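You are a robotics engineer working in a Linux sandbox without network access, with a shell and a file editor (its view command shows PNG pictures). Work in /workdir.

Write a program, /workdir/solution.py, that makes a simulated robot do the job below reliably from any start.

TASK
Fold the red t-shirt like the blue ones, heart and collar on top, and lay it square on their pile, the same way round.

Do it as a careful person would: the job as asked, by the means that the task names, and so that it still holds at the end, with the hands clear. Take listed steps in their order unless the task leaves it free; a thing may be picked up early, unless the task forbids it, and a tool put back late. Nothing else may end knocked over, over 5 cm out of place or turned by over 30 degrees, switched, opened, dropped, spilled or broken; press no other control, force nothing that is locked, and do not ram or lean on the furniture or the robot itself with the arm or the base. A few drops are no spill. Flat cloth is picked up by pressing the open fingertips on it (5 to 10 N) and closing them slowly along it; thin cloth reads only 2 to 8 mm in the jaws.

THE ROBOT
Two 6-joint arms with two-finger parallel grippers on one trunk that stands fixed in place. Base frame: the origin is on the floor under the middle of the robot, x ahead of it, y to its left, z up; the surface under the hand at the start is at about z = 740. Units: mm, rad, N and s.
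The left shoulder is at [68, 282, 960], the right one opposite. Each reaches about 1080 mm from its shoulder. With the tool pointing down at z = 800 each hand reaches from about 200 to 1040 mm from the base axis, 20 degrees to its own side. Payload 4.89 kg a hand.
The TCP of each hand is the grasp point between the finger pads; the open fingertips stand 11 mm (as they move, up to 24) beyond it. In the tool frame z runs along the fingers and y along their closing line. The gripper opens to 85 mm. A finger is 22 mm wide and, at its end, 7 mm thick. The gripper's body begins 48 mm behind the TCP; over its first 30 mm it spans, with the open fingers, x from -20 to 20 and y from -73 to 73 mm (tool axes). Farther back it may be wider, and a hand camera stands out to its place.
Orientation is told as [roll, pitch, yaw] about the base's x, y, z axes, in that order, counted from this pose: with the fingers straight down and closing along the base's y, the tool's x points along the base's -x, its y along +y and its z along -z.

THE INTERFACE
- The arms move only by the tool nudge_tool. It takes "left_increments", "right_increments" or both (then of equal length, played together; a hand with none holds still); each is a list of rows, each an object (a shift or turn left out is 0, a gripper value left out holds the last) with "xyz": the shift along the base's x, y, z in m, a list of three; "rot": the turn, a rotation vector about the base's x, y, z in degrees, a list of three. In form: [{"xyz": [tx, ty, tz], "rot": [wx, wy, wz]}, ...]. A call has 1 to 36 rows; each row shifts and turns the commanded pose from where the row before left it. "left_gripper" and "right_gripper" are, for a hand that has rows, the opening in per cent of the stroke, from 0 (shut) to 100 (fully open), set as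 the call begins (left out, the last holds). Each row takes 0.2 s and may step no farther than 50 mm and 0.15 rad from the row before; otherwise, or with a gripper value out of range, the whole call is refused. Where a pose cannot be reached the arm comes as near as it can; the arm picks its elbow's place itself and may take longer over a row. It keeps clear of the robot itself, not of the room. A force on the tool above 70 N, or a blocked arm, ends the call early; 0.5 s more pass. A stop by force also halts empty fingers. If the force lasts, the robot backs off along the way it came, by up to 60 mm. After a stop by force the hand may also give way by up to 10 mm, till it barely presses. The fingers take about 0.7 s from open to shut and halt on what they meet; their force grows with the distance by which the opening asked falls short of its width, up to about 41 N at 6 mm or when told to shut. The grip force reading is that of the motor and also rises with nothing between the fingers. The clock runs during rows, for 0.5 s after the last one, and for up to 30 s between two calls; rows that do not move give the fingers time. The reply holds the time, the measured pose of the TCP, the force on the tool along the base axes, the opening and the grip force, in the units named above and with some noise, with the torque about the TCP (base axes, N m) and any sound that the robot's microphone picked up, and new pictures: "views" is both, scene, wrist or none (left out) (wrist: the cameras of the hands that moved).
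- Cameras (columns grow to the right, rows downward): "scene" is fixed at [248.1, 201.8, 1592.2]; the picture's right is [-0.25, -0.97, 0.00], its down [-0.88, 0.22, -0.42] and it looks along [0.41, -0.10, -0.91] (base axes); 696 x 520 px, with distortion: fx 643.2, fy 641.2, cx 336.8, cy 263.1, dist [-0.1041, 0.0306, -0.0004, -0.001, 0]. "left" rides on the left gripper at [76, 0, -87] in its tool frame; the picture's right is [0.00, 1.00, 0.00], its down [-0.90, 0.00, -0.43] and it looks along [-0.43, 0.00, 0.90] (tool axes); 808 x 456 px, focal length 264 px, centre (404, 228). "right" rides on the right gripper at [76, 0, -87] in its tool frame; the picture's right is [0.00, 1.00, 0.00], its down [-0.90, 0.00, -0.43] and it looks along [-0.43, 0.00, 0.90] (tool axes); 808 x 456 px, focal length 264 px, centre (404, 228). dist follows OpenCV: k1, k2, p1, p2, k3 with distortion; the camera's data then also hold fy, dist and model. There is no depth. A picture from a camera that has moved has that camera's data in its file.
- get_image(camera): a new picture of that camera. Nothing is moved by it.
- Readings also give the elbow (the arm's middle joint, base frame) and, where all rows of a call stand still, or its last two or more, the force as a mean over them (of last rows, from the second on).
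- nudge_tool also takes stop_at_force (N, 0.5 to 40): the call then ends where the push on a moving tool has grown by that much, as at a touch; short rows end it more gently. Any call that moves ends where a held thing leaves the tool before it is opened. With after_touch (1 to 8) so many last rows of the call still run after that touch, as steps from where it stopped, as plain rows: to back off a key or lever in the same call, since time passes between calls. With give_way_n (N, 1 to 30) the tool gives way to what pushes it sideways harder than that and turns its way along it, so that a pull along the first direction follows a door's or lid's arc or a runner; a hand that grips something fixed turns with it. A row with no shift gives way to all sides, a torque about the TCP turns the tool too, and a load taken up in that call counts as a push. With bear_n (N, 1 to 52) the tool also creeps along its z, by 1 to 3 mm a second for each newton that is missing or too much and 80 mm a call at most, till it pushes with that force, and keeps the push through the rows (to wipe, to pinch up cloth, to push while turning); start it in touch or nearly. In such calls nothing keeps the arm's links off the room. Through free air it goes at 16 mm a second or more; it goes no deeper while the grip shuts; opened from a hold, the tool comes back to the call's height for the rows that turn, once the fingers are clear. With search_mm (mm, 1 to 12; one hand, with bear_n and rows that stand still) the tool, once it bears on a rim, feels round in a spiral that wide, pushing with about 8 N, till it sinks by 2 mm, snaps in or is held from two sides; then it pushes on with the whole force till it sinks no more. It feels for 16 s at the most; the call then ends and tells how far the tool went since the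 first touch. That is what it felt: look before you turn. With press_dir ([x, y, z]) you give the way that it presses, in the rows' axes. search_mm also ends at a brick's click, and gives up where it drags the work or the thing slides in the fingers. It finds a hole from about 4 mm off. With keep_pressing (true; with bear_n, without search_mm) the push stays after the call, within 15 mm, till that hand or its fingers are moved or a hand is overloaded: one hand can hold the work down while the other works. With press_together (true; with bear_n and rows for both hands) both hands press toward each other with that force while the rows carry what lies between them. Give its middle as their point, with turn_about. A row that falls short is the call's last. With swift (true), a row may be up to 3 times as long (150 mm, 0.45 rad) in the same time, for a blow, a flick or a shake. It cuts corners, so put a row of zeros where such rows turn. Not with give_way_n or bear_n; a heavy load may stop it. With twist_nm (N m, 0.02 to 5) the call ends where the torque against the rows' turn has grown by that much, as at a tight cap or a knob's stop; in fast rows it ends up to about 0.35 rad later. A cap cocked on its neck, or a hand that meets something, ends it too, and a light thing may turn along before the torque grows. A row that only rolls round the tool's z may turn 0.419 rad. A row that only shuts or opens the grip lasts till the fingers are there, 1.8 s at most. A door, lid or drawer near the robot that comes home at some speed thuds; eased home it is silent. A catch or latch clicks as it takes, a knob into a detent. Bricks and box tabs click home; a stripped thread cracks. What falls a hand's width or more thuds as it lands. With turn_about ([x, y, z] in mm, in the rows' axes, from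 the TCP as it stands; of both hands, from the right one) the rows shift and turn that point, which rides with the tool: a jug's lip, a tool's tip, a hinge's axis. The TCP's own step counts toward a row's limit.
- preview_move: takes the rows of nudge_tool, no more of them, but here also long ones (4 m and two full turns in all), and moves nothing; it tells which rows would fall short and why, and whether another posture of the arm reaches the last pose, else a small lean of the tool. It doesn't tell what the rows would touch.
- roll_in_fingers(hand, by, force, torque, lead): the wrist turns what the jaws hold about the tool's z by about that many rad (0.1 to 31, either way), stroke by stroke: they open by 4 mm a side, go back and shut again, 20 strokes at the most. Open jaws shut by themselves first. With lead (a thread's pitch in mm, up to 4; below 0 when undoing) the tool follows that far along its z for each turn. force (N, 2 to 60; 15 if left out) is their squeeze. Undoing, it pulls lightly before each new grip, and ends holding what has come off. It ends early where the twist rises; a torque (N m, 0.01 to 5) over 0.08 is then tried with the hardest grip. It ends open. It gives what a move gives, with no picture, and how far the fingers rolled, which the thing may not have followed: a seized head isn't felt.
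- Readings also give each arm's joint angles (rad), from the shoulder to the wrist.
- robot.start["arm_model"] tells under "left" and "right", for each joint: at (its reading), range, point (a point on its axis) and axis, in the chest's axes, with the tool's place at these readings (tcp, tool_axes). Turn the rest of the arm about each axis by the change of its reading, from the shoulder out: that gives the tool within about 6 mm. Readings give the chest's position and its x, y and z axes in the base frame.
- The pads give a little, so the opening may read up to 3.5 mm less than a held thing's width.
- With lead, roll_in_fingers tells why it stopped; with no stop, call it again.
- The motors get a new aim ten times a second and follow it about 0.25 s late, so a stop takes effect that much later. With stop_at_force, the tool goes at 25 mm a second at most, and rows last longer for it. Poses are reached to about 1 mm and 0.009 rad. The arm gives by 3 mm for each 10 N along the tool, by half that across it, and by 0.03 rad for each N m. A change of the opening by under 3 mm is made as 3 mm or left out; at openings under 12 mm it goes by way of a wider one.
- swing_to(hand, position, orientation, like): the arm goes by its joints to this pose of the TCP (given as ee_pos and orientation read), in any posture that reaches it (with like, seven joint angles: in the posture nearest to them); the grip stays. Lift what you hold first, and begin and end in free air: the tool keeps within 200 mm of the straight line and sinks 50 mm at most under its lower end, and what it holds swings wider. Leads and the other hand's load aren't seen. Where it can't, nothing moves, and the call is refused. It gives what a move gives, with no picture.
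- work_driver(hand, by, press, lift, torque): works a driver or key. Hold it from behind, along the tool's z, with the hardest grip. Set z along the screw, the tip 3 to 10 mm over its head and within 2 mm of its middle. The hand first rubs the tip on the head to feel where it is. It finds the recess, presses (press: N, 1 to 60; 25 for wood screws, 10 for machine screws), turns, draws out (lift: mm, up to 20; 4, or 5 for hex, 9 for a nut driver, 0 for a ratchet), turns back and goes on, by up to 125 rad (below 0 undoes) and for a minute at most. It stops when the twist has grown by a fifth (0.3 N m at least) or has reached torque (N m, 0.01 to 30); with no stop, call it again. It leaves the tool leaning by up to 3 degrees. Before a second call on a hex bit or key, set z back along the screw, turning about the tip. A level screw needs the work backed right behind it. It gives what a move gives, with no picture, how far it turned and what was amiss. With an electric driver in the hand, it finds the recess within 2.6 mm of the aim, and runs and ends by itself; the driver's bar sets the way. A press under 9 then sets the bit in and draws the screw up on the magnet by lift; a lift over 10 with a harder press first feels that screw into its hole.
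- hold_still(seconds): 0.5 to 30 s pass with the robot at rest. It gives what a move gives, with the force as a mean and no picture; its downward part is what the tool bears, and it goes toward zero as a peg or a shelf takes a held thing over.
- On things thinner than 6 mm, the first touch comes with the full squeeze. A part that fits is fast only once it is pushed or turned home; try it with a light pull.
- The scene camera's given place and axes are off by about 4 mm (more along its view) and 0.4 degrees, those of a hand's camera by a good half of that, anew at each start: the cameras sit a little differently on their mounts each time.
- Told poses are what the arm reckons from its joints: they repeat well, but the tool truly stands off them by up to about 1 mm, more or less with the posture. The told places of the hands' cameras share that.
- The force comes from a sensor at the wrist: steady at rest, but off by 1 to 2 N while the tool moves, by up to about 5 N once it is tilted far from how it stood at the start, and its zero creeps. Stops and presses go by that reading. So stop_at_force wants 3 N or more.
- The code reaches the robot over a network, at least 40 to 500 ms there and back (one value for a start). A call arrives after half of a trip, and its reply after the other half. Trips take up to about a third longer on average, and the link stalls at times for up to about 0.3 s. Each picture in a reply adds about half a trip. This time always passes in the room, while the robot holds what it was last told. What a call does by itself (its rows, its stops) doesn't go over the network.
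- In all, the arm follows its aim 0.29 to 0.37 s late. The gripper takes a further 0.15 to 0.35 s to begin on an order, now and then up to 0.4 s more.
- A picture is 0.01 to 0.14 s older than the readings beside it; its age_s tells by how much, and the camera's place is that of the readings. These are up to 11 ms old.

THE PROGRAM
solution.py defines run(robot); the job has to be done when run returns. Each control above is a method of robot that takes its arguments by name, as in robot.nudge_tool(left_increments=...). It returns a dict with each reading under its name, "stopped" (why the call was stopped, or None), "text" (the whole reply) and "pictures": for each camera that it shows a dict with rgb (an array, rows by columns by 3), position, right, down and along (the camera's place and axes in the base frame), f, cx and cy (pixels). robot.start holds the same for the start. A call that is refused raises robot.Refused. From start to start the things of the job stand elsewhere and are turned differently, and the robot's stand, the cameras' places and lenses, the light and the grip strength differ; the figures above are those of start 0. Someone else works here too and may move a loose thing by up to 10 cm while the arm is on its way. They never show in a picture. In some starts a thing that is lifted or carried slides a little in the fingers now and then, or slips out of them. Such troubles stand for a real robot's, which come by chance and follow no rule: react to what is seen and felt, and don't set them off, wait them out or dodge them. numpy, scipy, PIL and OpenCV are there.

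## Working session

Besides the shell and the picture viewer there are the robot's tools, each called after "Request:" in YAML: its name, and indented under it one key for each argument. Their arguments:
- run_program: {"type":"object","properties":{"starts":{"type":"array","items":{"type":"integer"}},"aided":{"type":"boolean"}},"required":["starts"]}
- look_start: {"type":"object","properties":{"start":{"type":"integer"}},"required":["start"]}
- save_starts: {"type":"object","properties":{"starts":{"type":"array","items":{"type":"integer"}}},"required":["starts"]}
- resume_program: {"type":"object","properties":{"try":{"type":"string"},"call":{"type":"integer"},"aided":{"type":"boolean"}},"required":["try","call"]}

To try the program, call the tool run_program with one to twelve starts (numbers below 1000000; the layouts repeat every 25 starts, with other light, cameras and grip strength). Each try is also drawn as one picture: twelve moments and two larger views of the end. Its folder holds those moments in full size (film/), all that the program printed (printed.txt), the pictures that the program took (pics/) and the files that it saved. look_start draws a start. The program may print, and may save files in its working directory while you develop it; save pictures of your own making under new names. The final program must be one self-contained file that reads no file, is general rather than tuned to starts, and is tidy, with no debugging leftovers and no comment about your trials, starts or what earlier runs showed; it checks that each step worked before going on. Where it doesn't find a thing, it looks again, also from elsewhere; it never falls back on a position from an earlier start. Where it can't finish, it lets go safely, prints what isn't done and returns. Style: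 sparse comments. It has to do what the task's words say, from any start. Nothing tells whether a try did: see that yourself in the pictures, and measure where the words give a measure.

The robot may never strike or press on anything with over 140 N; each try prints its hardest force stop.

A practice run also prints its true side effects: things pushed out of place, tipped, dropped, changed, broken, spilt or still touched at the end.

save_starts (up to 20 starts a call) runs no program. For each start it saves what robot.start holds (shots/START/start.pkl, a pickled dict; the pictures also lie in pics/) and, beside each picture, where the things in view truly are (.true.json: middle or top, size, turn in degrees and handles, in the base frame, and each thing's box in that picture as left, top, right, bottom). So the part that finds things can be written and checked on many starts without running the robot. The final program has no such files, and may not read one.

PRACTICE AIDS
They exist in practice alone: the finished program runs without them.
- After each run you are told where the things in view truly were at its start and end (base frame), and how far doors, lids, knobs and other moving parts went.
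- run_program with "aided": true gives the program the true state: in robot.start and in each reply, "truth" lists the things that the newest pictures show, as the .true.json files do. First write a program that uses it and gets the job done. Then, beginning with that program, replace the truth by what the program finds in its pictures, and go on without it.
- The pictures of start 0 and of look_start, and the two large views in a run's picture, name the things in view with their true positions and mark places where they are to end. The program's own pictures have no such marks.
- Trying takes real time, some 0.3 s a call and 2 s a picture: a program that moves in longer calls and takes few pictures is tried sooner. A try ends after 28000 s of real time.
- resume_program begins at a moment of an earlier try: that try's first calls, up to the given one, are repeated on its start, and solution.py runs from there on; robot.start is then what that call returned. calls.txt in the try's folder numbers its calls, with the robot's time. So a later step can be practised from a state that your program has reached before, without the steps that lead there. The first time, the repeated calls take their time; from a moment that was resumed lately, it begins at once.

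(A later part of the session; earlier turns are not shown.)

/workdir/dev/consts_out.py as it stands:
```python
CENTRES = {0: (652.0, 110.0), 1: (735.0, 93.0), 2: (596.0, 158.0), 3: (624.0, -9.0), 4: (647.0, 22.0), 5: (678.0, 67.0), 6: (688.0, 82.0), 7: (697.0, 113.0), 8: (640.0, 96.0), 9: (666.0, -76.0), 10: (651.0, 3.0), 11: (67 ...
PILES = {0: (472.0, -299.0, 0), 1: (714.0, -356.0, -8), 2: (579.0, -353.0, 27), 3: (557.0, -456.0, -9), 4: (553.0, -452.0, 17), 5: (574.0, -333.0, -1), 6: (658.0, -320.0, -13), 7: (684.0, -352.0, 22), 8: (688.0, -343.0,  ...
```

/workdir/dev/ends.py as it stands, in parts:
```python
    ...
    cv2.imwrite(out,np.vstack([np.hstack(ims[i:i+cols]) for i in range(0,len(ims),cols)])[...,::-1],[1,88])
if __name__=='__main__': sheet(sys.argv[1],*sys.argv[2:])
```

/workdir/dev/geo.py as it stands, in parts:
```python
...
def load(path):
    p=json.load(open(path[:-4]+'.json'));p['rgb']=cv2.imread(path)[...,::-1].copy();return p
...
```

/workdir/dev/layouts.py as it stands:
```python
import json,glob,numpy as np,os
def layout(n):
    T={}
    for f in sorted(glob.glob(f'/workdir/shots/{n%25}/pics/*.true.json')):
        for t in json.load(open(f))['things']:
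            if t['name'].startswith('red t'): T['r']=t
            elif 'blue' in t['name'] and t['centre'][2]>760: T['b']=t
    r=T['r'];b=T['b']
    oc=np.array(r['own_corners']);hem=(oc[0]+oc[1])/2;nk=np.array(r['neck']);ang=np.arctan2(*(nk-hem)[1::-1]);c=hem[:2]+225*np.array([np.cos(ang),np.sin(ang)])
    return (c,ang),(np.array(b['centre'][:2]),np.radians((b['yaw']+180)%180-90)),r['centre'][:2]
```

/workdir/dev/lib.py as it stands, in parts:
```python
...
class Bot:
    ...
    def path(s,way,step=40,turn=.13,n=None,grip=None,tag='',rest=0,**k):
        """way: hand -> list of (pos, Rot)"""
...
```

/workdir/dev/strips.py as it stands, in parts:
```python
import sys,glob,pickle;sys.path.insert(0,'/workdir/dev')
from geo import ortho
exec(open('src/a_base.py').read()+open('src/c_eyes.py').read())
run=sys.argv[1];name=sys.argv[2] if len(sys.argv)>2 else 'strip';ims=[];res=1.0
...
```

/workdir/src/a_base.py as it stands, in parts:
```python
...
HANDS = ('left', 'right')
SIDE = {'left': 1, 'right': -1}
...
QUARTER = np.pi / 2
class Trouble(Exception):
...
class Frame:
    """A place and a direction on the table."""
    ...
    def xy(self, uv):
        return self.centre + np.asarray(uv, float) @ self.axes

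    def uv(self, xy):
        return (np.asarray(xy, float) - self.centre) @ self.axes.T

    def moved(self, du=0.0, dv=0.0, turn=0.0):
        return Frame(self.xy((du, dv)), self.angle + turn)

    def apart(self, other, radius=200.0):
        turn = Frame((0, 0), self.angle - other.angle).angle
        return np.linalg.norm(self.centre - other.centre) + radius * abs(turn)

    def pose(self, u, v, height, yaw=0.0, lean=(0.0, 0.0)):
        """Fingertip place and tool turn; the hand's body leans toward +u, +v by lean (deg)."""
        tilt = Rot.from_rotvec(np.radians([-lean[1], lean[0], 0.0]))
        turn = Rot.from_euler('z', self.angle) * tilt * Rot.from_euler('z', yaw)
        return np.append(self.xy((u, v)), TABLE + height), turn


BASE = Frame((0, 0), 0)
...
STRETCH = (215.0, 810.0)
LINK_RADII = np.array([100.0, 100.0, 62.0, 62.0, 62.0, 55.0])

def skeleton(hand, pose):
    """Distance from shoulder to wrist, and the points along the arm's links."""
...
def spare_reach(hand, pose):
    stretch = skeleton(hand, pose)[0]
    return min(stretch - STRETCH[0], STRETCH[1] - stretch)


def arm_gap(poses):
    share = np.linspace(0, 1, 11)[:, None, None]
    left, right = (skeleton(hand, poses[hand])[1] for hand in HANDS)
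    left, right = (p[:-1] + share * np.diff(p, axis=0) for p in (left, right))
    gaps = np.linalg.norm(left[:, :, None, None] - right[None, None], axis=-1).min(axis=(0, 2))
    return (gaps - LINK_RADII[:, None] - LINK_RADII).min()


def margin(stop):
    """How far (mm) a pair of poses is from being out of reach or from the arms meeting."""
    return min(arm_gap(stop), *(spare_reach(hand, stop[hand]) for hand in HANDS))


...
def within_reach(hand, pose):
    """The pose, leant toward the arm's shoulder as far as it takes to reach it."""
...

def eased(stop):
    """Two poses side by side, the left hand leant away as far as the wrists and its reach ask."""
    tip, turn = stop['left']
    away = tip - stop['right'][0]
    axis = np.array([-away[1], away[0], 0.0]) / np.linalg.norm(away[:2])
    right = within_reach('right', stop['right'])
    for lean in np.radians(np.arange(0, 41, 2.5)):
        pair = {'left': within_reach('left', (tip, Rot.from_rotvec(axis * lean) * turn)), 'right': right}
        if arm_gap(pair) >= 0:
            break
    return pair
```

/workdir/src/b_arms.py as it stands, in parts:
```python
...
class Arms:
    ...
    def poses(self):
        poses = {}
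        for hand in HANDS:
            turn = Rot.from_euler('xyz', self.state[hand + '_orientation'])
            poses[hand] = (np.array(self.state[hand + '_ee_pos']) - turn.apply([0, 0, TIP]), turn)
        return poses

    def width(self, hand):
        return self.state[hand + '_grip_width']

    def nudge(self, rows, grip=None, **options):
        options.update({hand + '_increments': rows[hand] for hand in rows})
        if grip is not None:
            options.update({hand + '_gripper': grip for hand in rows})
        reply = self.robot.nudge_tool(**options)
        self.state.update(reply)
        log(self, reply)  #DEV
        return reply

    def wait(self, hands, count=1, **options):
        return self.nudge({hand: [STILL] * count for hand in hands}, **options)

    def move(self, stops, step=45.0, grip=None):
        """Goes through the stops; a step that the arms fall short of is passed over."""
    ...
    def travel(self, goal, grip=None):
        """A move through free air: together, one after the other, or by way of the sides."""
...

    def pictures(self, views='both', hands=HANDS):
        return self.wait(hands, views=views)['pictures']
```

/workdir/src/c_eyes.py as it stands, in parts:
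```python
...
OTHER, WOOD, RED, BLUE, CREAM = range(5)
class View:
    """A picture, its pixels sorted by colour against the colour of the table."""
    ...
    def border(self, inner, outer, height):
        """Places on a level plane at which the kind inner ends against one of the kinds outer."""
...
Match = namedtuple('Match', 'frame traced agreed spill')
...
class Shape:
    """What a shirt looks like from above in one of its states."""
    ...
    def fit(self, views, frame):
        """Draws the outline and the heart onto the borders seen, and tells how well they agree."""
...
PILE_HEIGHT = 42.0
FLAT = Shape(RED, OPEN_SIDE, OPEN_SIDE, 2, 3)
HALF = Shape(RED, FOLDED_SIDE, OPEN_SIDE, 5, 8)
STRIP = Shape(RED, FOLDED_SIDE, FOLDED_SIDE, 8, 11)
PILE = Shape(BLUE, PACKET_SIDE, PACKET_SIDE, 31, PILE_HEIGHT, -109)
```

View /workdir/view/a.jpg

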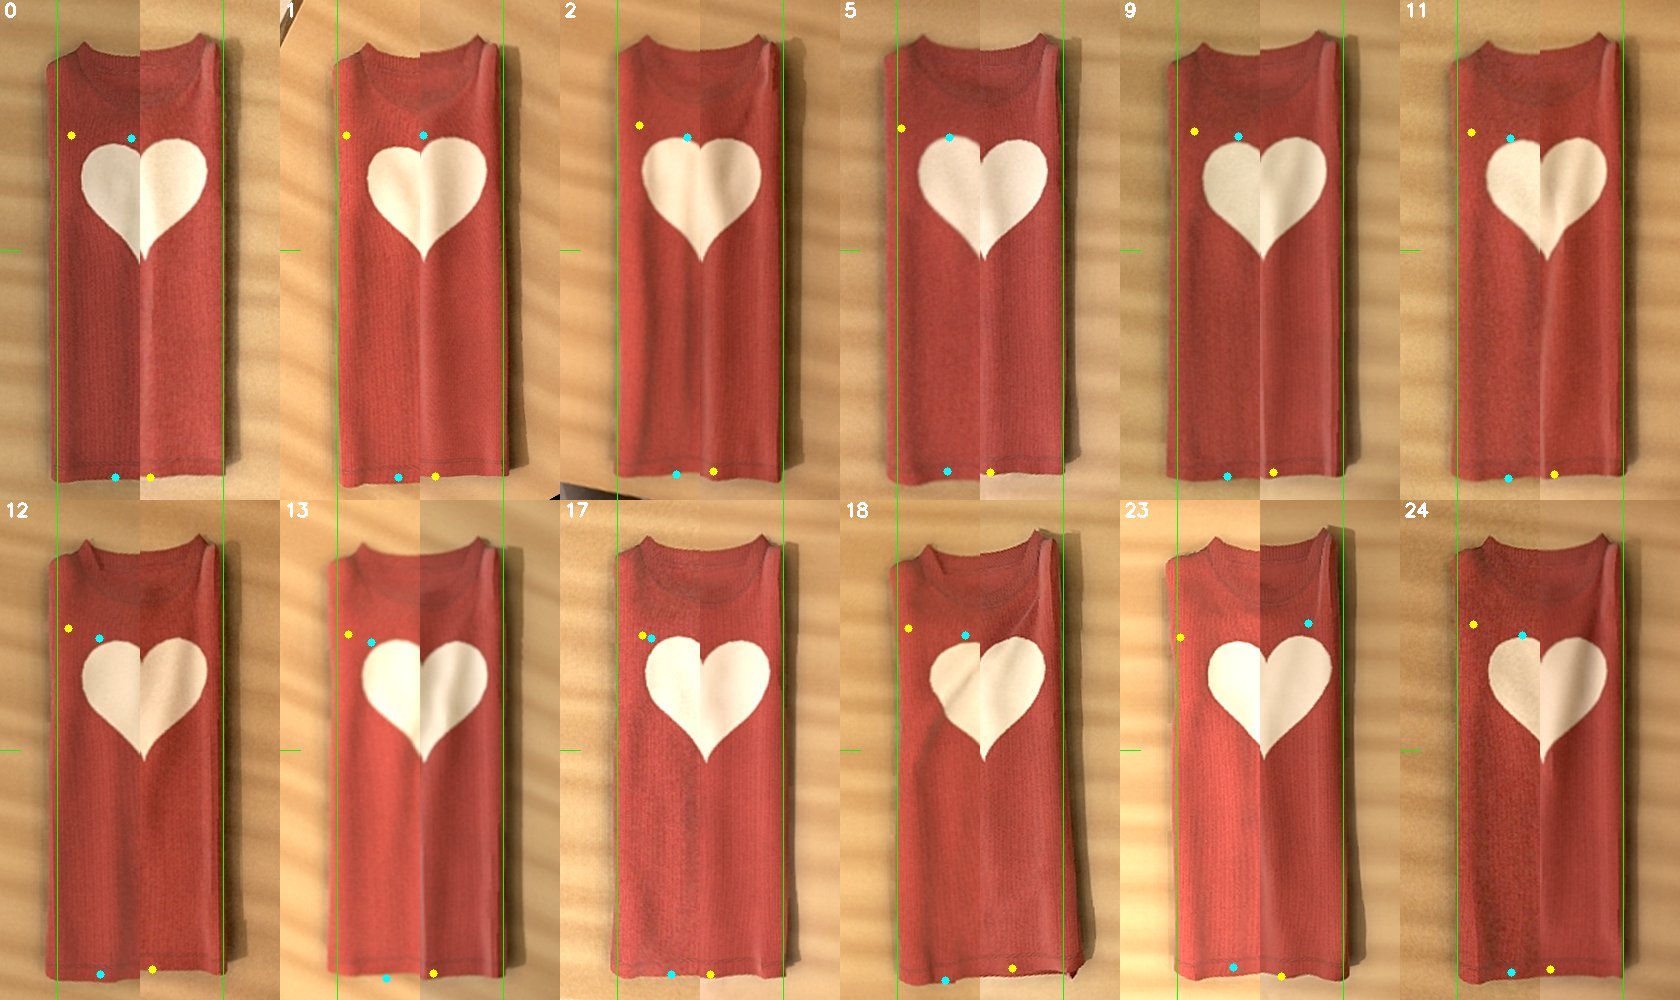

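```bash
cd /workdir && python3 - <<'E'
s=open('src/a_base.py').read()
s=s.replace("tilt = Rot.from_rotvec(np.radians([-lean[1], lean[0], 0.0]))","tilt = Rot.from_euler('xy', [-lean[1], lean[0]], degrees=True)")
s=s[:s.index('def eased(stop)')]
s=s.replace("LINK_RADII = np.array([100.0, 100.0, 62.0, 62.0, 62.0, 55.0])","LINK_RADII = np.array([100.0, 100.0, 62.0, 60.0, 57.0, 45.0])")
open('src/a_base.py','w').write(s)
s=open('src/c_eyes.py').read()
s+='''def strip_edges(views, frame):
    """The v of each edge of the strip at its middle, as seen by the hand on that side."""
    edges = {}
    for hand in HANDS:
        u, v = frame.uv(views[hand].border(RED, [WOOD, CREAM], STRIP.heights[0])).T
        near = (abs(u) < 50) & (abs(v - 87 * SIDE[hand]) < 20)
        edges[hand] = np.median(v[near]) if near.sum() > 20 else 85.0 * SIDE[hand]
    return edges


'''
open('src/c_eyes.py','w').write(s)
E
cat > src/d_plan.py <<'E'
# ---------------------------------------------------------------- planning

FOLD_V = {'collar': 81.0, 'hem': 81.0}
ENDS = {'collar': 180.0, 'hem': -208.0}
CROSS_U = -7.0
INSET = 25.0
TAUT = 2.0
TWIST = 25.0
OUTWARD = {'left': -QUARTER, 'right': QUARTER}
LAYING = [(118, 238), (118, 225), (92, 200), (30, 145), (-22, 90), (-72, 45), (-97, 20)]


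def side_fold_stops(shirt, goal, far, side):
    """The stops for folding one side under, so that the shirt ends in the frame goal."""
    ends = {h: 'collar' if h == far else 'hem' for h in HANDS}

    def at(frame, inward, height, taut=2.0, apart=0.0):
        return {h: frame.pose(ENDS[e] + np.sign(ENDS[e]) * taut, side * (FOLD_V[e] - inward), height,
                              lean=(0, SIDE[h] * apart)) for h, e in ends.items()}

    top = (185, 178) if side > 0 else (165, 165)
    return {'hover': at(shirt, 0, 100, 0, 12), 'touch': at(shirt, 0, 7, 0),
            'lift': [at(shirt, 18, 35), at(goal, top[0] - 42, top[1] - 18, apart=12), at(goal, *top, apart=12)],
            'lay': [at(goal, top[0] - 40, top[1] - 27, apart=10), at(goal, 62, 72, apart=4), at(goal, 25, 33),
                    at(goal, 0, 13)],
            'leave': [at(goal, -6, 45), at(goal, -8, 100, apart=12)]}


def fold_margin(stops):
    keys = [stops['hover'], stops['touch'], *stops['lift'][1:], stops['lay'][-1], *stops['leave']]
    return min(margin(stop) for stop in keys)


def plan_side_fold(shirt, side, other_to_come):
    """Picks each hand's end of the shirt, and how far to draw and turn it to keep it within reach."""
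    pivot = np.array([ENDS['hem'], side * FOLD_V['hem']])
    best = None
    options = [(s, t, h) for s in range(0, 261, 20) for t in range(0, 25, 4) for h in HANDS]
    for shift, turn, far in sorted(options, key=lambda o: o[0] + 6 * o[1] + 60 * (o[2] == 'right')):
        if shift + turn and not other_to_come:
            continue
        turned = Frame((0, 0), shirt.angle + side * np.radians(turn))
        place = shirt.xy(pivot + (0, side * shift))
        place[0] = max(place[0], shirt.xy(pivot)[0])
        goal = Frame(place - turned.xy(pivot), turned.angle)
        stops = side_fold_stops(shirt, goal, far, side)
        spare = fold_margin(stops)
        if other_to_come and (best is None or spare > best[0]):
            spare = min(spare, max(fold_margin(side_fold_stops(goal, goal, h, -side)) for h in HANDS) - 6)
        if best is None or spare > best[0] + 1:
            best = (spare, goal, stops)
        if spare >= 0:
            break
    return best[1:]


def across(frame, u, height, half, leans):
    return {h: frame.pose(u, SIDE[h] * half, height, OUTWARD[h], leans[h]) for h in HANDS}


def cross_pinch_leans(frame, half):
    """Both hands lean left to pinch, the right one as far as it reaches, the left one clear of it."""
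    for right in np.arange(TWIST, -21, -2.5):
        for left in np.arange(max(right, 0), 36, 2.5):
            leans = {'left': (0, left), 'right': (0, right)}
            if min(margin(across(frame, CROSS_U, height, half, leans)) for height in (0, 60)) >= 0:
                return leans
    raise Trouble('the middle of the shirt is out of reach')


def hanging(frame, u, height, half, left_lean, wall):
    """Both hands on the fold, leant no further than reach, the other wrist and the wall demand."""
    for lean in [0, 5, -5, 10, -10, 15, -15, 20, -20, 25, -25, -30, -35]:
        right = frame.pose(u, -half, height, OUTWARD['right'], (0, lean))
        if spare_reach('right', right) >= 0 and skeleton('right', right)[1][2:, 1].min() > wall:
            break
    best = None
    options = [(back, left) for back in range(0, 66, 5) for left in np.arange(left_lean, 66, 2.5)]
    for back, left in sorted(options, key=lambda o: o[0] + 3 * o[1]):
        stop = {'left': frame.pose(u, half, height, OUTWARD['left'], (-back, left)), 'right': right}
        if stop['left'][1].apply([0, 0, 1])[2] < np.cos(np.radians(66 if height > 150 else 56)):
            continue
        spare = spare_reach('left', stop['left'])
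        if best is None or spare > best[0]:
            spare = min(spare, arm_gap(stop))
            if best is None or spare > best[0]:
                best = (spare, stop)
        if spare >= 0:
            break
    return best[1]


def pile_shift(pile, wall):
    """How far the pile has to come, along one of its edges, for the left hand to reach over it."""
    for length in range(0, 161, 5):
        for shift in ((-length, 0), (0, length)):
            if margin(hanging(pile.moved(*shift), LAYING[1][0], LAYING[1][1] + PILE_HEIGHT, 60, 15, wall)) >= 0:
                return np.array(shift, float)
    raise Trouble('the pile is out of reach')


E
cat > src/e_job.py <<'E'
# ---------------------------------------------------------------- the job

class Moved(Exception):
    pass


class Job:
    def __init__(self, robot):
        self.arms = Arms(robot)
        self.first_views = [View(picture) for picture in robot.start['pictures'].values()]
        self.pile = None
        self.wall = -np.inf

    def views(self, hands=HANDS):
        pictures = self.arms.pictures('wrist', hands)
        keep(self.arms, pictures)  #DEV
        return {hand: View(pictures[hand]) for hand in hands}

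    def look_at_shirt(self, frame):
        self.arms.travel({h: within_reach(h, frame.pose(0, 115 * SIDE[h], 260, OUTWARD[h])) for h in HANDS}, grip=45)
        return self.views()

    def look_at_pile(self):
        self.arms.travel({'left': BASE.pose(560, 260, 240, OUTWARD['left']),
                          'right': self.pile.pose(0, 25, 290, OUTWARD['right'])})
        return [self.views(['right'])['right']]

    def pinch(self, shape, frame):
        match = shape.fit(self.views().values(), frame)
        note('touch check', frame.apart(match.frame), match[1:])  #DEV
        self.arms.wait(HANDS, 5, bear_n=7)
        self.arms.wait(HANDS, 3, grip=0, bear_n=7)

    def fold_side(self, shape, shirt, side):
        goal, stops = plan_side_fold(shirt, side, shape is FLAT)
        note('plan', shirt, goal, fold_margin(stops))  #DEV
        tag('touch%d' % side)  #DEV
        self.arms.travel(stops['hover'], grip=45)
        self.arms.move([stops['touch']])
        self.pinch(shape, shirt)
        tag('lift')  #DEV
        self.arms.move(stops['lift'], 25)
        self.arms.move(stops['lay'], 18)
        self.arms.wait(HANDS, grip=22)
        self.arms.move(stops['leave'], 30)
        return goal

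    def push_pile(self, shift, lean):
        """Slides the pile along one of its own axes, with the open fingertips low on its edge."""
        length = np.linalg.norm(shift)
        way = self.pile.moved(turn=np.arctan2(shift[1], shift[0]))
        edge = -(114.5 if abs(shift[0]) > abs(shift[1]) else 94.5) - 11
        turn = Frame((0, 0), way.angle - 0.5).angle
        yaw = 0.0 if abs(turn) < QUARTER and not lean else -np.pi * np.sign(turn)
        if abs(turn) < QUARTER: yaw = 0.0

        def at(u, height):
            return {'right': way.pose(u, 0, height, yaw, (-lean, 0))}

        self.arms.travel(at(edge - 30, 130), grip=70)
        self.arms.move([at(edge - 30, 5)], 30)
        self.views(['right'])  #DEV
        self.arms.move([at(edge + length, 5)], 8)
        self.arms.move([at(edge + length - 25, 8), at(edge + length - 30, 130)], 30)

    def fold_onto_pile(self, strip, edges):
        half = (edges['left'] - edges['right']) / 2 - INSET
        strip = strip.moved(0, (edges['left'] + edges['right']) / 2)
        leans = cross_pinch_leans(strip, half)
        note('cross', edges, half, leans)  #DEV
        tag('touch3')  #DEV
        self.arms.travel(across(strip, CROSS_U, 90, half + 12, leans), grip=50)
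        self.arms.move([across(strip, CROSS_U, 45, half, leans), across(strip, CROSS_U, 13, half, leans)])
        self.pinch(STRIP, strip)
        half += TAUT
        lean = min(leans['left'][1] + TWIST, 55)
        top = LAYING[0][1] + PILE_HEIGHT
        tag('hang')  #DEV
        self.arms.move([across(strip, CROSS_U, 35, half, leans)]
                       + [hanging(strip, CROSS_U, height, half, lean, self.wall) for height in (130, 200, top)], 25)
        start, end = strip.moved(CROSS_U), self.pile.moved(LAYING[0][0])
        frames = [Frame(start.centre + k * (end.centre - start.centre), start.angle + k * (end.angle - start.angle))
                  for k in np.linspace(0, 1, 7)[1:]]
        self.views()  #DEV
        tag('over')  #DEV
        self.arms.move([hanging(frame, 0, top, half, lean, self.wall) for frame in frames], 25)
        self.arms.wait(HANDS, 2)
        match = PILE.find([self.views(['right'])['right']])
        note('pile check', self.pile.apart(match.frame), match[1:])  #DEV
        tag('lay')  #DEV
        self.arms.move([hanging(self.pile, u, height + PILE_HEIGHT, half, lean if height > 60 else min(lean, 40), self.wall)
                        for u, height in LAYING[1:]], 18)
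        self.arms.wait(HANDS, grip=28)
        now = self.arms.poses()
        back = {h: (tip + turn.apply([0, 0, 30]) + np.append(-8 * self.pile.axes[0], 8), turn) for h, (tip, turn) in now.items()}
        clear = {h: (tip + np.append(self.pile.axes[1] * 40 * (h == 'left'), 80), turn) for h, (tip, turn) in back.items()}
        self.arms.move([back, clear], 30)


E
cat > dev/devlog.py <<'E'
import time, pickle
T0 = time.time()
NCALL = [0]
TAG = ['start']
LOG = open('log.txt', 'w')
def note(*a):
    print(*[np.round(x, 2).tolist() if isinstance(x, (float, tuple, np.ndarray)) else x for x in a], file=LOG, flush=True)
def log(arms, r):
    NCALL[0] += 1
    s = arms.state
    extra = [l.replace('hand out of reach, approached as far as the arm can', 'SHORT') for l in r['text'].split('\n') if any(k in l for k in ('reach', 'short', 'sound', 'thud', 'meet'))]
    note('#%d %s t=%.1f/%.0f %s' % (NCALL[0], TAG[0], r['t'], time.time() - T0, r['stopped'] or ''),
          *['| %s %s F%.0f w%.1f' % (h[0], np.round(s[h + '_ee_pos']).astype(int).tolist(), np.linalg.norm(s[h + '_contact_force']), s[h + '_grip_width']) for h in HANDS], *extra)
    if r.get('truth') and r.get('pictures'): arms.truth = r['truth']
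def tag(t): TAG[0] = t
def keep(arms, pics, **more):
    pickle.dump({'pictures': pics, 'truth': getattr(arms, 'truth', []), 'poses': {h: (arms.state[h + '_ee_pos'], arms.state[h + '_orientation']) for h in HANDS}, **more}, open('k_%s_%03d.pkl' % (TAG[0], NCALL[0]), 'wb'))


E
cat > dev/e6.py <<'E'
def red(a): return [t for t in a.truth if t['name'].startswith('red t')][0]
def run(robot):
    global INSET,TAUT,TWIST
    j=Job(robot); a=j.arms
    F=FLAT.find(j.first_views).frame; j.pile=PILE.find(j.first_views).frame
    key=min(CENTRES,key=lambda k:np.linalg.norm(np.array(CENTRES[k])-F.xy((6,0)))+np.linalg.norm(PILES[k][:2]-j.pile.centre))
    V=dict(fc=81,fh=81); V.update(VARIANTS[key]); INSET,TAUT,TWIST=V['i'],V['s'],V['t']; FOLD_V.update(collar=V['fc'],hem=V['fh'])
    j.wall=j.pile.centre[1]-190
    def see(shape,F,name):
        tag(name); v=j.look_at_shirt(F); m=shape.find(list(v.values())); note(name,m.frame,m[1:]); return m.frame,v
    F,_=see(FLAT,F,'flat'); G=j.fold_side(FLAT,F,1)
    F,_=see(HALF,G,'half'); j.fold_side(HALF,F,-1)
    tag('pile'); j.pile=PILE.find(j.look_at_pile()).frame; home=j.pile
    shift=pile_shift(j.pile,j.wall); note('pile',j.pile,shift)
    if np.linalg.norm(shift)>12:
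        tag('pull'); j.push_pile(shift*(1+8/np.linalg.norm(shift)),0); j.pile=j.pile.moved(*shift); j.pile=PILE.find(j.look_at_pile()).frame; note('pile now',j.pile)
    F,v=see(STRIP,F,'strip')
    j.fold_onto_pile(F,strip_edges(v,F))
    def report(name):
        tag(name); j.look_at_pile(); t=red(a); b=max([t for t in a.truth if 'blue' in t['name']],key=lambda t:t['centre'][2])
        P=Frame(b['centre'],np.radians((b['yaw']+180)%180-90)) if b['centre'][2]>760 else j.pile
        keep(a,a.state['pictures'],frame=(P.centre,P.angle))
        I=lambda x:P.uv(np.array(x)[...,:2]).round().astype(int).tolist()
        print(name,key,V,'corners',I(t['corners']),'neck',I(t['neck']),'own',I(t['own_corners']),'top',t['top_z'])
    report('end')
    if home.apart(j.pile)>15:
        back=j.pile.uv(home.centre); back[np.argmin(abs(back))]=0
        tag('push'); j.push_pile(back,35); j.pile=j.pile.moved(*back); report('end')
X=lambda i,s,t,**k:dict(i=i,s=s,t=t,**k)
VARIANTS={3:X(25,2,25),4:X(25,2,33),6:X(32,2,25),7:X(32,5,0),8:X(32,5,15),10:X(25,4,15),14:X(38,4,15),15:X(25,0,25),20:X(32,0,33),22:X(25,2,25,fh=77,fc=85),13:X(32,3,25),24:X(25,3,20)}
E
cat > mk.sh <<'E'
#!/bin/sh
cat src/a_base.py dev/devlog.py src/b_arms.py src/c_eyes.py src/d_plan.py src/e_job.py dev/consts_out.py "$@" > solution.py
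E
./mk.sh dev/e6.py
cat > dev/fake.py <<'E'
"""Kinematic dry run: perception is replaced by bookkeeping."""
import sys,pickle,json,glob,numpy as np,os,io,contextlib,time
sys.path.insert(0,'/workdir/dev')
from layouts import layout
from scipy.spatial.transform import Rotation as Rot
import importlib.util
os.chdir('/tmp')
spec=importlib.util.spec_from_file_location('sol','/workdir/solution.py');S=importlib.util.module_from_spec(spec);spec.loader.exec_module(S)
class Fake:
    def __init__(s,n):
        s.start=pickle.load(open(f'/workdir/shots/{n}/start.pkl','rb'));s.st=dict(s.start);s.worst={};s.miny=(0,);s.q6=0;s.low=(999,)
    def nudge_tool(s,**k):
        n=max(len(k.get(h+'_increments',[])) for h in S.HANDS);assert 1<=n<=36
        for i in range(n):
            for h in S.HANDS:
                if h+'_increments' not in k: continue
                r=k[h+'_increments'][i];d=np.array(r.get('xyz',[0,0,0]))*1000;w=np.radians(r.get('rot',[0,0,0]))
                assert np.linalg.norm(d)<=50 and np.linalg.norm(w)<=.15,(d,w)
                s.st[h+'_ee_pos']=(np.array(s.st[h+'_ee_pos'])+d).tolist();s.st[h+'_orientation']=(Rot.from_rotvec(w)*Rot.from_euler('xyz',s.st[h+'_orientation'])).as_euler('xyz').tolist()
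                if h+'_gripper' in k: s.st[h+'_grip_width']=max(4,k[h+'_gripper']*.85)
            a=S.Arms(s);a.state=s.st;p=a.poses();m=(round(S.arm_gap(p)),*[round(S.spare_reach(h,p[h])) for h in S.HANDS])
            if min(m)<min(s.worst.get(S.TAG[0],(-3,))): s.worst[S.TAG[0]]=m
            y=S.skeleton('right',p['right'])[1][2:,1].min()
            if y<s.miny[0]: s.miny=(round(y),S.TAG[0])
            for h in S.HANDS:
                sk=S.skeleton(h,p[h])[1];e=sk[3]-sk[4];ax=p[h][1].apply([0,1,0]);ax2=p[h][1].apply([-1,0,0]);off=sk[5]-sk[4]
                q=np.degrees(np.arctan2(off@ax,-off@ax2))
                if abs(q)>abs(s.q6): s.q6=round(q)
                z=(p[h][0]+p[h][1].apply([-100,0,100]))[2]-740
                if z<s.low[0]: s.low=(round(z),S.TAG[0])
        s.st['t']+=.2*n+.5
        return {**s.st,'stopped':None,'text':'','pictures':s.start['pictures']}
S.keep=lambda *a,**k:None
def dry(n,F=None,P=None):
    f=Fake(n);W={'shirt':F or S.Frame(*layout(n)[0]),'pile':P or S.Frame(*layout(n)[1]),'shape':S.FLAT}
    def find(self,views,frame=None):
        if self is S.PILE: return S.Match(W['pile'],1,1,0)
        return S.Match(W['shirt'],1,1,0) if self is W['shape'] else S.Match(W['shirt'],.3,.3,50000)
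    S.Shape.find=find;S.Shape.fit=find;S.Shape.search=lambda self,views:find(self,views).frame;S.strip_edges=lambda v,F:{'left':89,'right':-81}
    class J(JOB):
        def fold_side(self,shape,shirt,side):
            W['shirt']=JOB.fold_side(self,shape,shirt,side);W['shape']=S.HALF if shape is S.FLAT else S.STRIP;return W['shirt']
        def push_pile(self,shift,*a):
            JOB.push_pile(self,shift,*a);W['pile']=W['pile'].moved(*shift)
    S.Job=J;S.Arms.truth=[{'name':'red t','corners':[[0,0]],'own_corners':[[0,0]],'neck':[0,0],'top_z':0},{'name':'blue','centre':[0,0,0],'yaw':0}]
    S.LOG=io.StringIO();o=io.StringIO();t=time.time()
    with contextlib.redirect_stdout(o): S.run(f)
    L=[l for l in S.LOG.getvalue().split('\n') if l.startswith(('cross','pile ('))]
    print(n,f.worst,'wall',f.miny[0]-round(layout(n)[1][0][1]),f.miny[1],'q6',f.q6,'cam',f.low,'T',round(f.st['t']),'cpu',round(time.time()-t),[l.split('}',1)[-1].replace('np.float64','')[-62:] for l in L])
    return o.getvalue(),S.LOG.getvalue()
JOB=S.Job
if __name__=='__main__':
    for n in map(int,sys.argv[1:]): dry(n)
E
python3 dev/fake.py 3 4 6 7 8 10 14 15 20 22 13 24
```

```text
3 {} wall -157 over q6 -113 cam (61, 'touch3') T 73 cpu 1 ['pile (557, -456) at -9.0 deg [0.0, 0.0]', " 60.0 {'left': (0, (25.0)), 'right': (0, (25.0))}"]
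4 {} wall -137 lay q6 -142 cam (36, 'touch3') T 73 cpu 1 ['pile (553, -452) at 17.0 deg [0.0, 0.0]', " 60.0 {'left': (0, (35.5)), 'right': (0, (33.0))}"]
6 {} wall -189 lay q6 89 cam (56, 'touch3') T 71 cpu 1 ['pile (658, -320) at -13.0 deg [0.0, 0.0]', " 53.0 {'left': (0, (27.5)), 'right': (0, (25.0))}"]
7 {'lay': (-4, 3, 172)} wall -186 lay q6 -129 cam (107, 'touch1') T 72 cpu 1 ['pile (684, -352) at 22.0 deg [0.0, 0.0]', " 53.0 {'left': (0, (2.5)), 'right': (0, (0.0))}"]
8 {} wall -176 lay q6 -117 cam (78, 'touch3') T 73 cpu 1 ['pile (688, -343) at 12.0 deg [0.0, 0.0]', " 53.0 {'left': (0, (17.5)), 'right': (0, (15.0))}"]
10 {} wall -156 over q6 -115 cam (84, 'touch3') T 73 cpu 1 ['pile (540, -465) at -10.0 deg [0.0, 0.0]', " 60.0 {'left': (0, (15.0)), 'right': (0, (15.0))}"]
14 {} wall -183 lay q6 -133 cam (73, 'touch3') T 72 cpu 1 ['pile (681, -330) at 30.0 deg [0.0, 0.0]', " 47.0 {'left': (0, (20.0)), 'right': (0, (15.0))}"]
15 {} wall -183 over q6 -89 cam (61, 'touch3') T 72 cpu 1 ['pile (562, -406) at -23.0 deg [0.0, 0.0]', " 60.0 {'left': (0, (25.0)), 'right': (0, (25.0))}"]
20 {} wall -180 lay q6 -146 cam (36, 'touch3') T 72 cpu 1 ['pile (659, -402) at 33.0 deg [0.0, 0.0]', " 53.0 {'left': (0, (35.5)), 'right': (0, (30.5))}"]
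22 {} wall -140 lay q6 -139 cam (61, 'touch3') T 72 cpu 1 ['pile (556, -442) at 16.0 deg [0.0, 0.0]', " 60.0 {'left': (0, (25.0)), 'right': (0, (25.0))}"]
13 {'over': (22, -42, 167), 'lay': (22, -41, 173)} wall -167 pull q6 -95 cam (30, 'push') T 102 cpu 3 ['pile (718, -439) at -28.0 deg [-75.0, 0.0]', " 53.0 {'left': (0, (27.5)), 'right': (0, (25.0))}"]
24 {'over': (36, -5, 152)} wall -174 over q6 87 cam (30, 'push') T 99 cpu 3 ['pile (706, -418) at -24.0 deg [-45.0, 0.0]', " 60.0 {'left': (0, (20.0)), 'right': (0, (20.0))}"]
```

```bash
cd /workdir && ls . src dev runs && cat mk.sh && cat src/a_base.py src/b_arms.py
```

```text
.:
dev
mk.sh
pics
runs
shots
solution.py
src
start0
view

dev:
consts.py
consts_out.py
crop.py
devlog.py
e1.py
e2.py
e3.py
e4.py
e5.py
e6.py
ends.py
fake.py
geo.py
hang.py
kin.py
layouts.py
lib.py
mont.py
ogrid.py
orth.py
sheet.py
strips.py
t1.py
t2.py
t3.py
t4.py
t5.py
t6.py
t7.py
t8.py
t9.py

runs:
002_start1
004_start18
005_start18
006_start18
007_start0
007_start12
007_start18
007_start5
008_start0
008_start1
008_start11
008_start12
008_start13
008_start17
008_start18
008_start2
008_start23
008_start24
008_start5
008_start9

src:
a_base.py
b_arms.py
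c_eyes.py
d_plan.py
e_job.py
#!/bin/sh
cat src/a_base.py dev/devlog.py src/b_arms.py src/c_eyes.py src/d_plan.py src/e_job.py dev/consts_out.py "$@" > solution.py
"""Folds the red t-shirt and lays it on the pile of blue ones.

Each fold is made by pinching up the fold line with both hands, so that the flap hangs,
and laying the shirt down over it. The last fold is laid straight onto the pile.
Places on a shirt are (u, v): u toward the collar, v to the left, in mm.
"""
from collections import namedtuple

import cv2
import numpy as np
from scipy.spatial import cKDTree
from scipy.spatial.transform import Rotation as Rot

HANDS = ('left', 'right')
SIDE = {'left': 1, 'right': -1}
TABLE = 740.0
TIP = 24.0
QUARTER = np.pi / 2


class Trouble(Exception):
    pass


class Frame:
    """A place and a direction on the table."""

    def __init__(self, centre, angle):
        self.centre = np.array(centre[:2], float)
        self.angle = float((angle + np.pi) % (2 * np.pi) - np.pi)
        c, s = np.cos(angle), np.sin(angle)
        self.axes = np.array([[c, s], [-s, c]])

    def __str__(self):
        return '(%.0f, %.0f) at %.1f deg' % (*self.centre, np.degrees(self.angle))

    def xy(self, uv):
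        return self.centre + np.asarray(uv, float) @ self.axes

    def uv(self, xy):
        return (np.asarray(xy, float) - self.centre) @ self.axes.T

    def moved(self, du=0.0, dv=0.0, turn=0.0):
        return Frame(self.xy((du, dv)), self.angle + turn)

    def apart(self, other, radius=200.0):
        turn = Frame((0, 0), self.angle - other.angle).angle
        return np.linalg.norm(self.centre - other.centre) + radius * abs(turn)

    def pose(self, u, v, height, yaw=0.0, lean=(0.0, 0.0)):
        """Fingertip place and tool turn; the hand's body leans toward +u, +v by lean (deg)."""
        tilt = Rot.from_euler('xy', [-lean[1], lean[0]], degrees=True)
        turn = Rot.from_euler('z', self.angle) * tilt * Rot.from_euler('z', yaw)
        return np.append(self.xy((u, v)), TABLE + height), turn


BASE = Frame((0, 0), 0)


# ---------------------------------------------------------------- arm geometry

UPPER_ARM, FOREARM = 425.0, 392.0
STRETCH = (215.0, 810.0)
LINK_RADII = np.array([100.0, 100.0, 62.0, 60.0, 57.0, 45.0])


def skeleton(hand, pose):
    """Distance from shoulder to wrist, and the points along the arm's links."""
    tip, turn = pose
    side = SIDE[hand]
    shoulder = np.array([60.0, 420.0 * side, 960.0])
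    back = turn.apply([0.0, 0.0, 1.0])
    flange = tip + (242.0 + TIP) * back
    dx, dy, _ = flange - shoulder
    heading = np.arctan2(dy, dx) + side * np.arcsin(min(1.0, 134.0 / np.hypot(dx, dy)))
    ahead = np.array([np.cos(heading), np.sin(heading), 0.0])
    across = np.array([-ahead[1], ahead[0], 0.0])
    offset = np.cross(across, back)
    wrist = flange - 99.7 * offset / np.linalg.norm(offset)
    out, up = (wrist - shoulder) @ ahead, wrist[2] - shoulder[2]
    stretch = np.hypot(out, up)
    cosine = (UPPER_ARM ** 2 + stretch ** 2 - FOREARM ** 2) / (2 * UPPER_ARM * stretch)
    rise = np.arctan2(up, out) + np.arccos(np.clip(cosine, -1, 1))
    elbow = shoulder + UPPER_ARM * (np.cos(rise) * ahead + [0, 0, np.sin(rise)])
    inward = -side * across
    return stretch, np.array([shoulder + 138 * inward, elbow + 138 * inward, elbow + 7 * inward,
                              wrist - 127 * inward, wrist, flange, tip])


def spare_reach(hand, pose):
    stretch = skeleton(hand, pose)[0]
    return min(stretch - STRETCH[0], STRETCH[1] - stretch)


def arm_gap(poses):
    share = np.linspace(0, 1, 11)[:, None, None]
    left, right = (skeleton(hand, poses[hand])[1] for hand in HANDS)
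    left, right = (p[:-1] + share * np.diff(p, axis=0) for p in (left, right))
    gaps = np.linalg.norm(left[:, :, None, None] - right[None, None], axis=-1).min(axis=(0, 2))
    return (gaps - LINK_RADII[:, None] - LINK_RADII).min()


def margin(stop):
    """How far (mm) a pair of poses is from being out of reach or from the arms meeting."""
    return min(arm_gap(stop), *(spare_reach(hand, stop[hand]) for hand in HANDS))


def between(start, end, step=45.0, turn_step=0.13):
    """Evenly spaced stops from start (left out) to end."""
    shifts = {h: end[h][0] - start[h][0] for h in end}
    turns = {h: (end[h][1] * start[h][1].inv()).as_rotvec() for h in end}
    count = max(max(np.linalg.norm(shifts[h]) / step, np.linalg.norm(turns[h]) / turn_step) for h in end)
    count = max(1, int(np.ceil(count - 1e-6)))
    return [{h: (start[h][0] + shifts[h] * k / count, Rot.from_rotvec(turns[h] * k / count) * start[h][1])
             for h in end} for k in range(1, count + 1)]


def route(start, stops, step=45.0):
    steps = []
    for stop in stops:
        steps += between(steps[-1] if steps else start, stop, step)
    return steps


def distance(first, second):
    return max(np.linalg.norm(first[h][0] - second[h][0]) for h in second)


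def within_reach(hand, pose):
    """The pose, leant toward the arm's shoulder as far as it takes to reach it."""
    tip, turn = pose
    toward = np.array([60.0, 420.0 * SIDE[hand]]) - tip[:2]
    axis = np.array([-toward[1], toward[0], 0.0]) / np.linalg.norm(toward)
    for lean in np.radians(np.arange(0, 61, 2.5)):
        leant = (tip, Rot.from_rotvec(axis * lean) * turn)
        if skeleton(hand, leant)[0] <= STRETCH[1]:
            break
    return leant


# ---------------------------------------------------------------- motion

STILL = {'xyz': [0.0, 0.0, 0.0]}


class Arms:
    def __init__(self, robot):
        self.robot = robot
        self.state = dict(robot.start)

    def poses(self):
        poses = {}
        for hand in HANDS:
            turn = Rot.from_euler('xyz', self.state[hand + '_orientation'])
            poses[hand] = (np.array(self.state[hand + '_ee_pos']) - turn.apply([0, 0, TIP]), turn)
        return poses

    def width(self, hand):
        return self.state[hand + '_grip_width']

    def nudge(self, rows, grip=None, **options):
        options.update({hand + '_increments': rows[hand] for hand in rows})
        if grip is not None:
            options.update({hand + '_gripper': grip for hand in rows})
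        reply = self.robot.nudge_tool(**options)
        self.state.update(reply)
        log(self, reply)  #DEV
        return reply

    def wait(self, hands, count=1, **options):
        return self.nudge({hand: [STILL] * count for hand in hands}, **options)

    def move(self, stops, step=45.0, grip=None):
        """Goes through the stops; a step that the arms fall short of is passed over."""
        for _ in range(12):
            now = self.poses()
            steps = route(now, stops, step)
            steps, stops = steps[:36], steps[36:]
            rows = {hand: [] for hand in steps[0]}
            for before, after in zip([now] + steps, steps):
                for hand in rows:
                    (p0, r0), (p1, r1) = before[hand], after[hand]
                    shift = p1 - p0 + r1.apply([0, 0, TIP]) - r0.apply([0, 0, TIP])
                    rows[hand].append({'xyz': (shift / 1000).tolist(),
                                       'rot': np.degrees((r1 * r0.inv()).as_rotvec()).tolist()})
            reply = self.nudge(rows, grip)
            grip = None
            if reply['stopped']:
                raise Trouble(reply['stopped'])
            misses = [distance(self.poses(), s) for s in steps]
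            if misses[-1] > 10:
                stops = steps[int(np.argmin(misses)) + 2:] + stops
            if not stops:
                return misses[-1]
        raise Trouble('the arms cannot follow their way')

    def travel(self, goal, grip=None):
        """A move through free air: together, one after the other, or by way of the sides."""
        now = self.poses()
        goal = {**now, **goal}
        aside = {h: (np.array([540.0, 300.0 * SIDE[h], TABLE + 240]), goal[h][1]) for h in HANDS}
        ways = [[goal]]
        ways += [[{**now, h: goal[h]}, goal] for h in HANDS]
        ways += [[{**now, h: aside[h]}, {**goal, h: aside[h]}, goal] for h in HANDS]
        enough = min(0.0, arm_gap(now), arm_gap(goal)) - 1
        way = max(ways, key=lambda w: min(enough, *(arm_gap(s) for s in route(now, w))))
        steps = [{h: within_reach(h, s[h]) for h in HANDS} for s in route(now, way, 44.0)[:-1]]
        return self.move(steps + [goal], 46.0, grip)

    def pictures(self, views='both', hands=HANDS):
        return self.wait(hands, views=views)['pictures']
```

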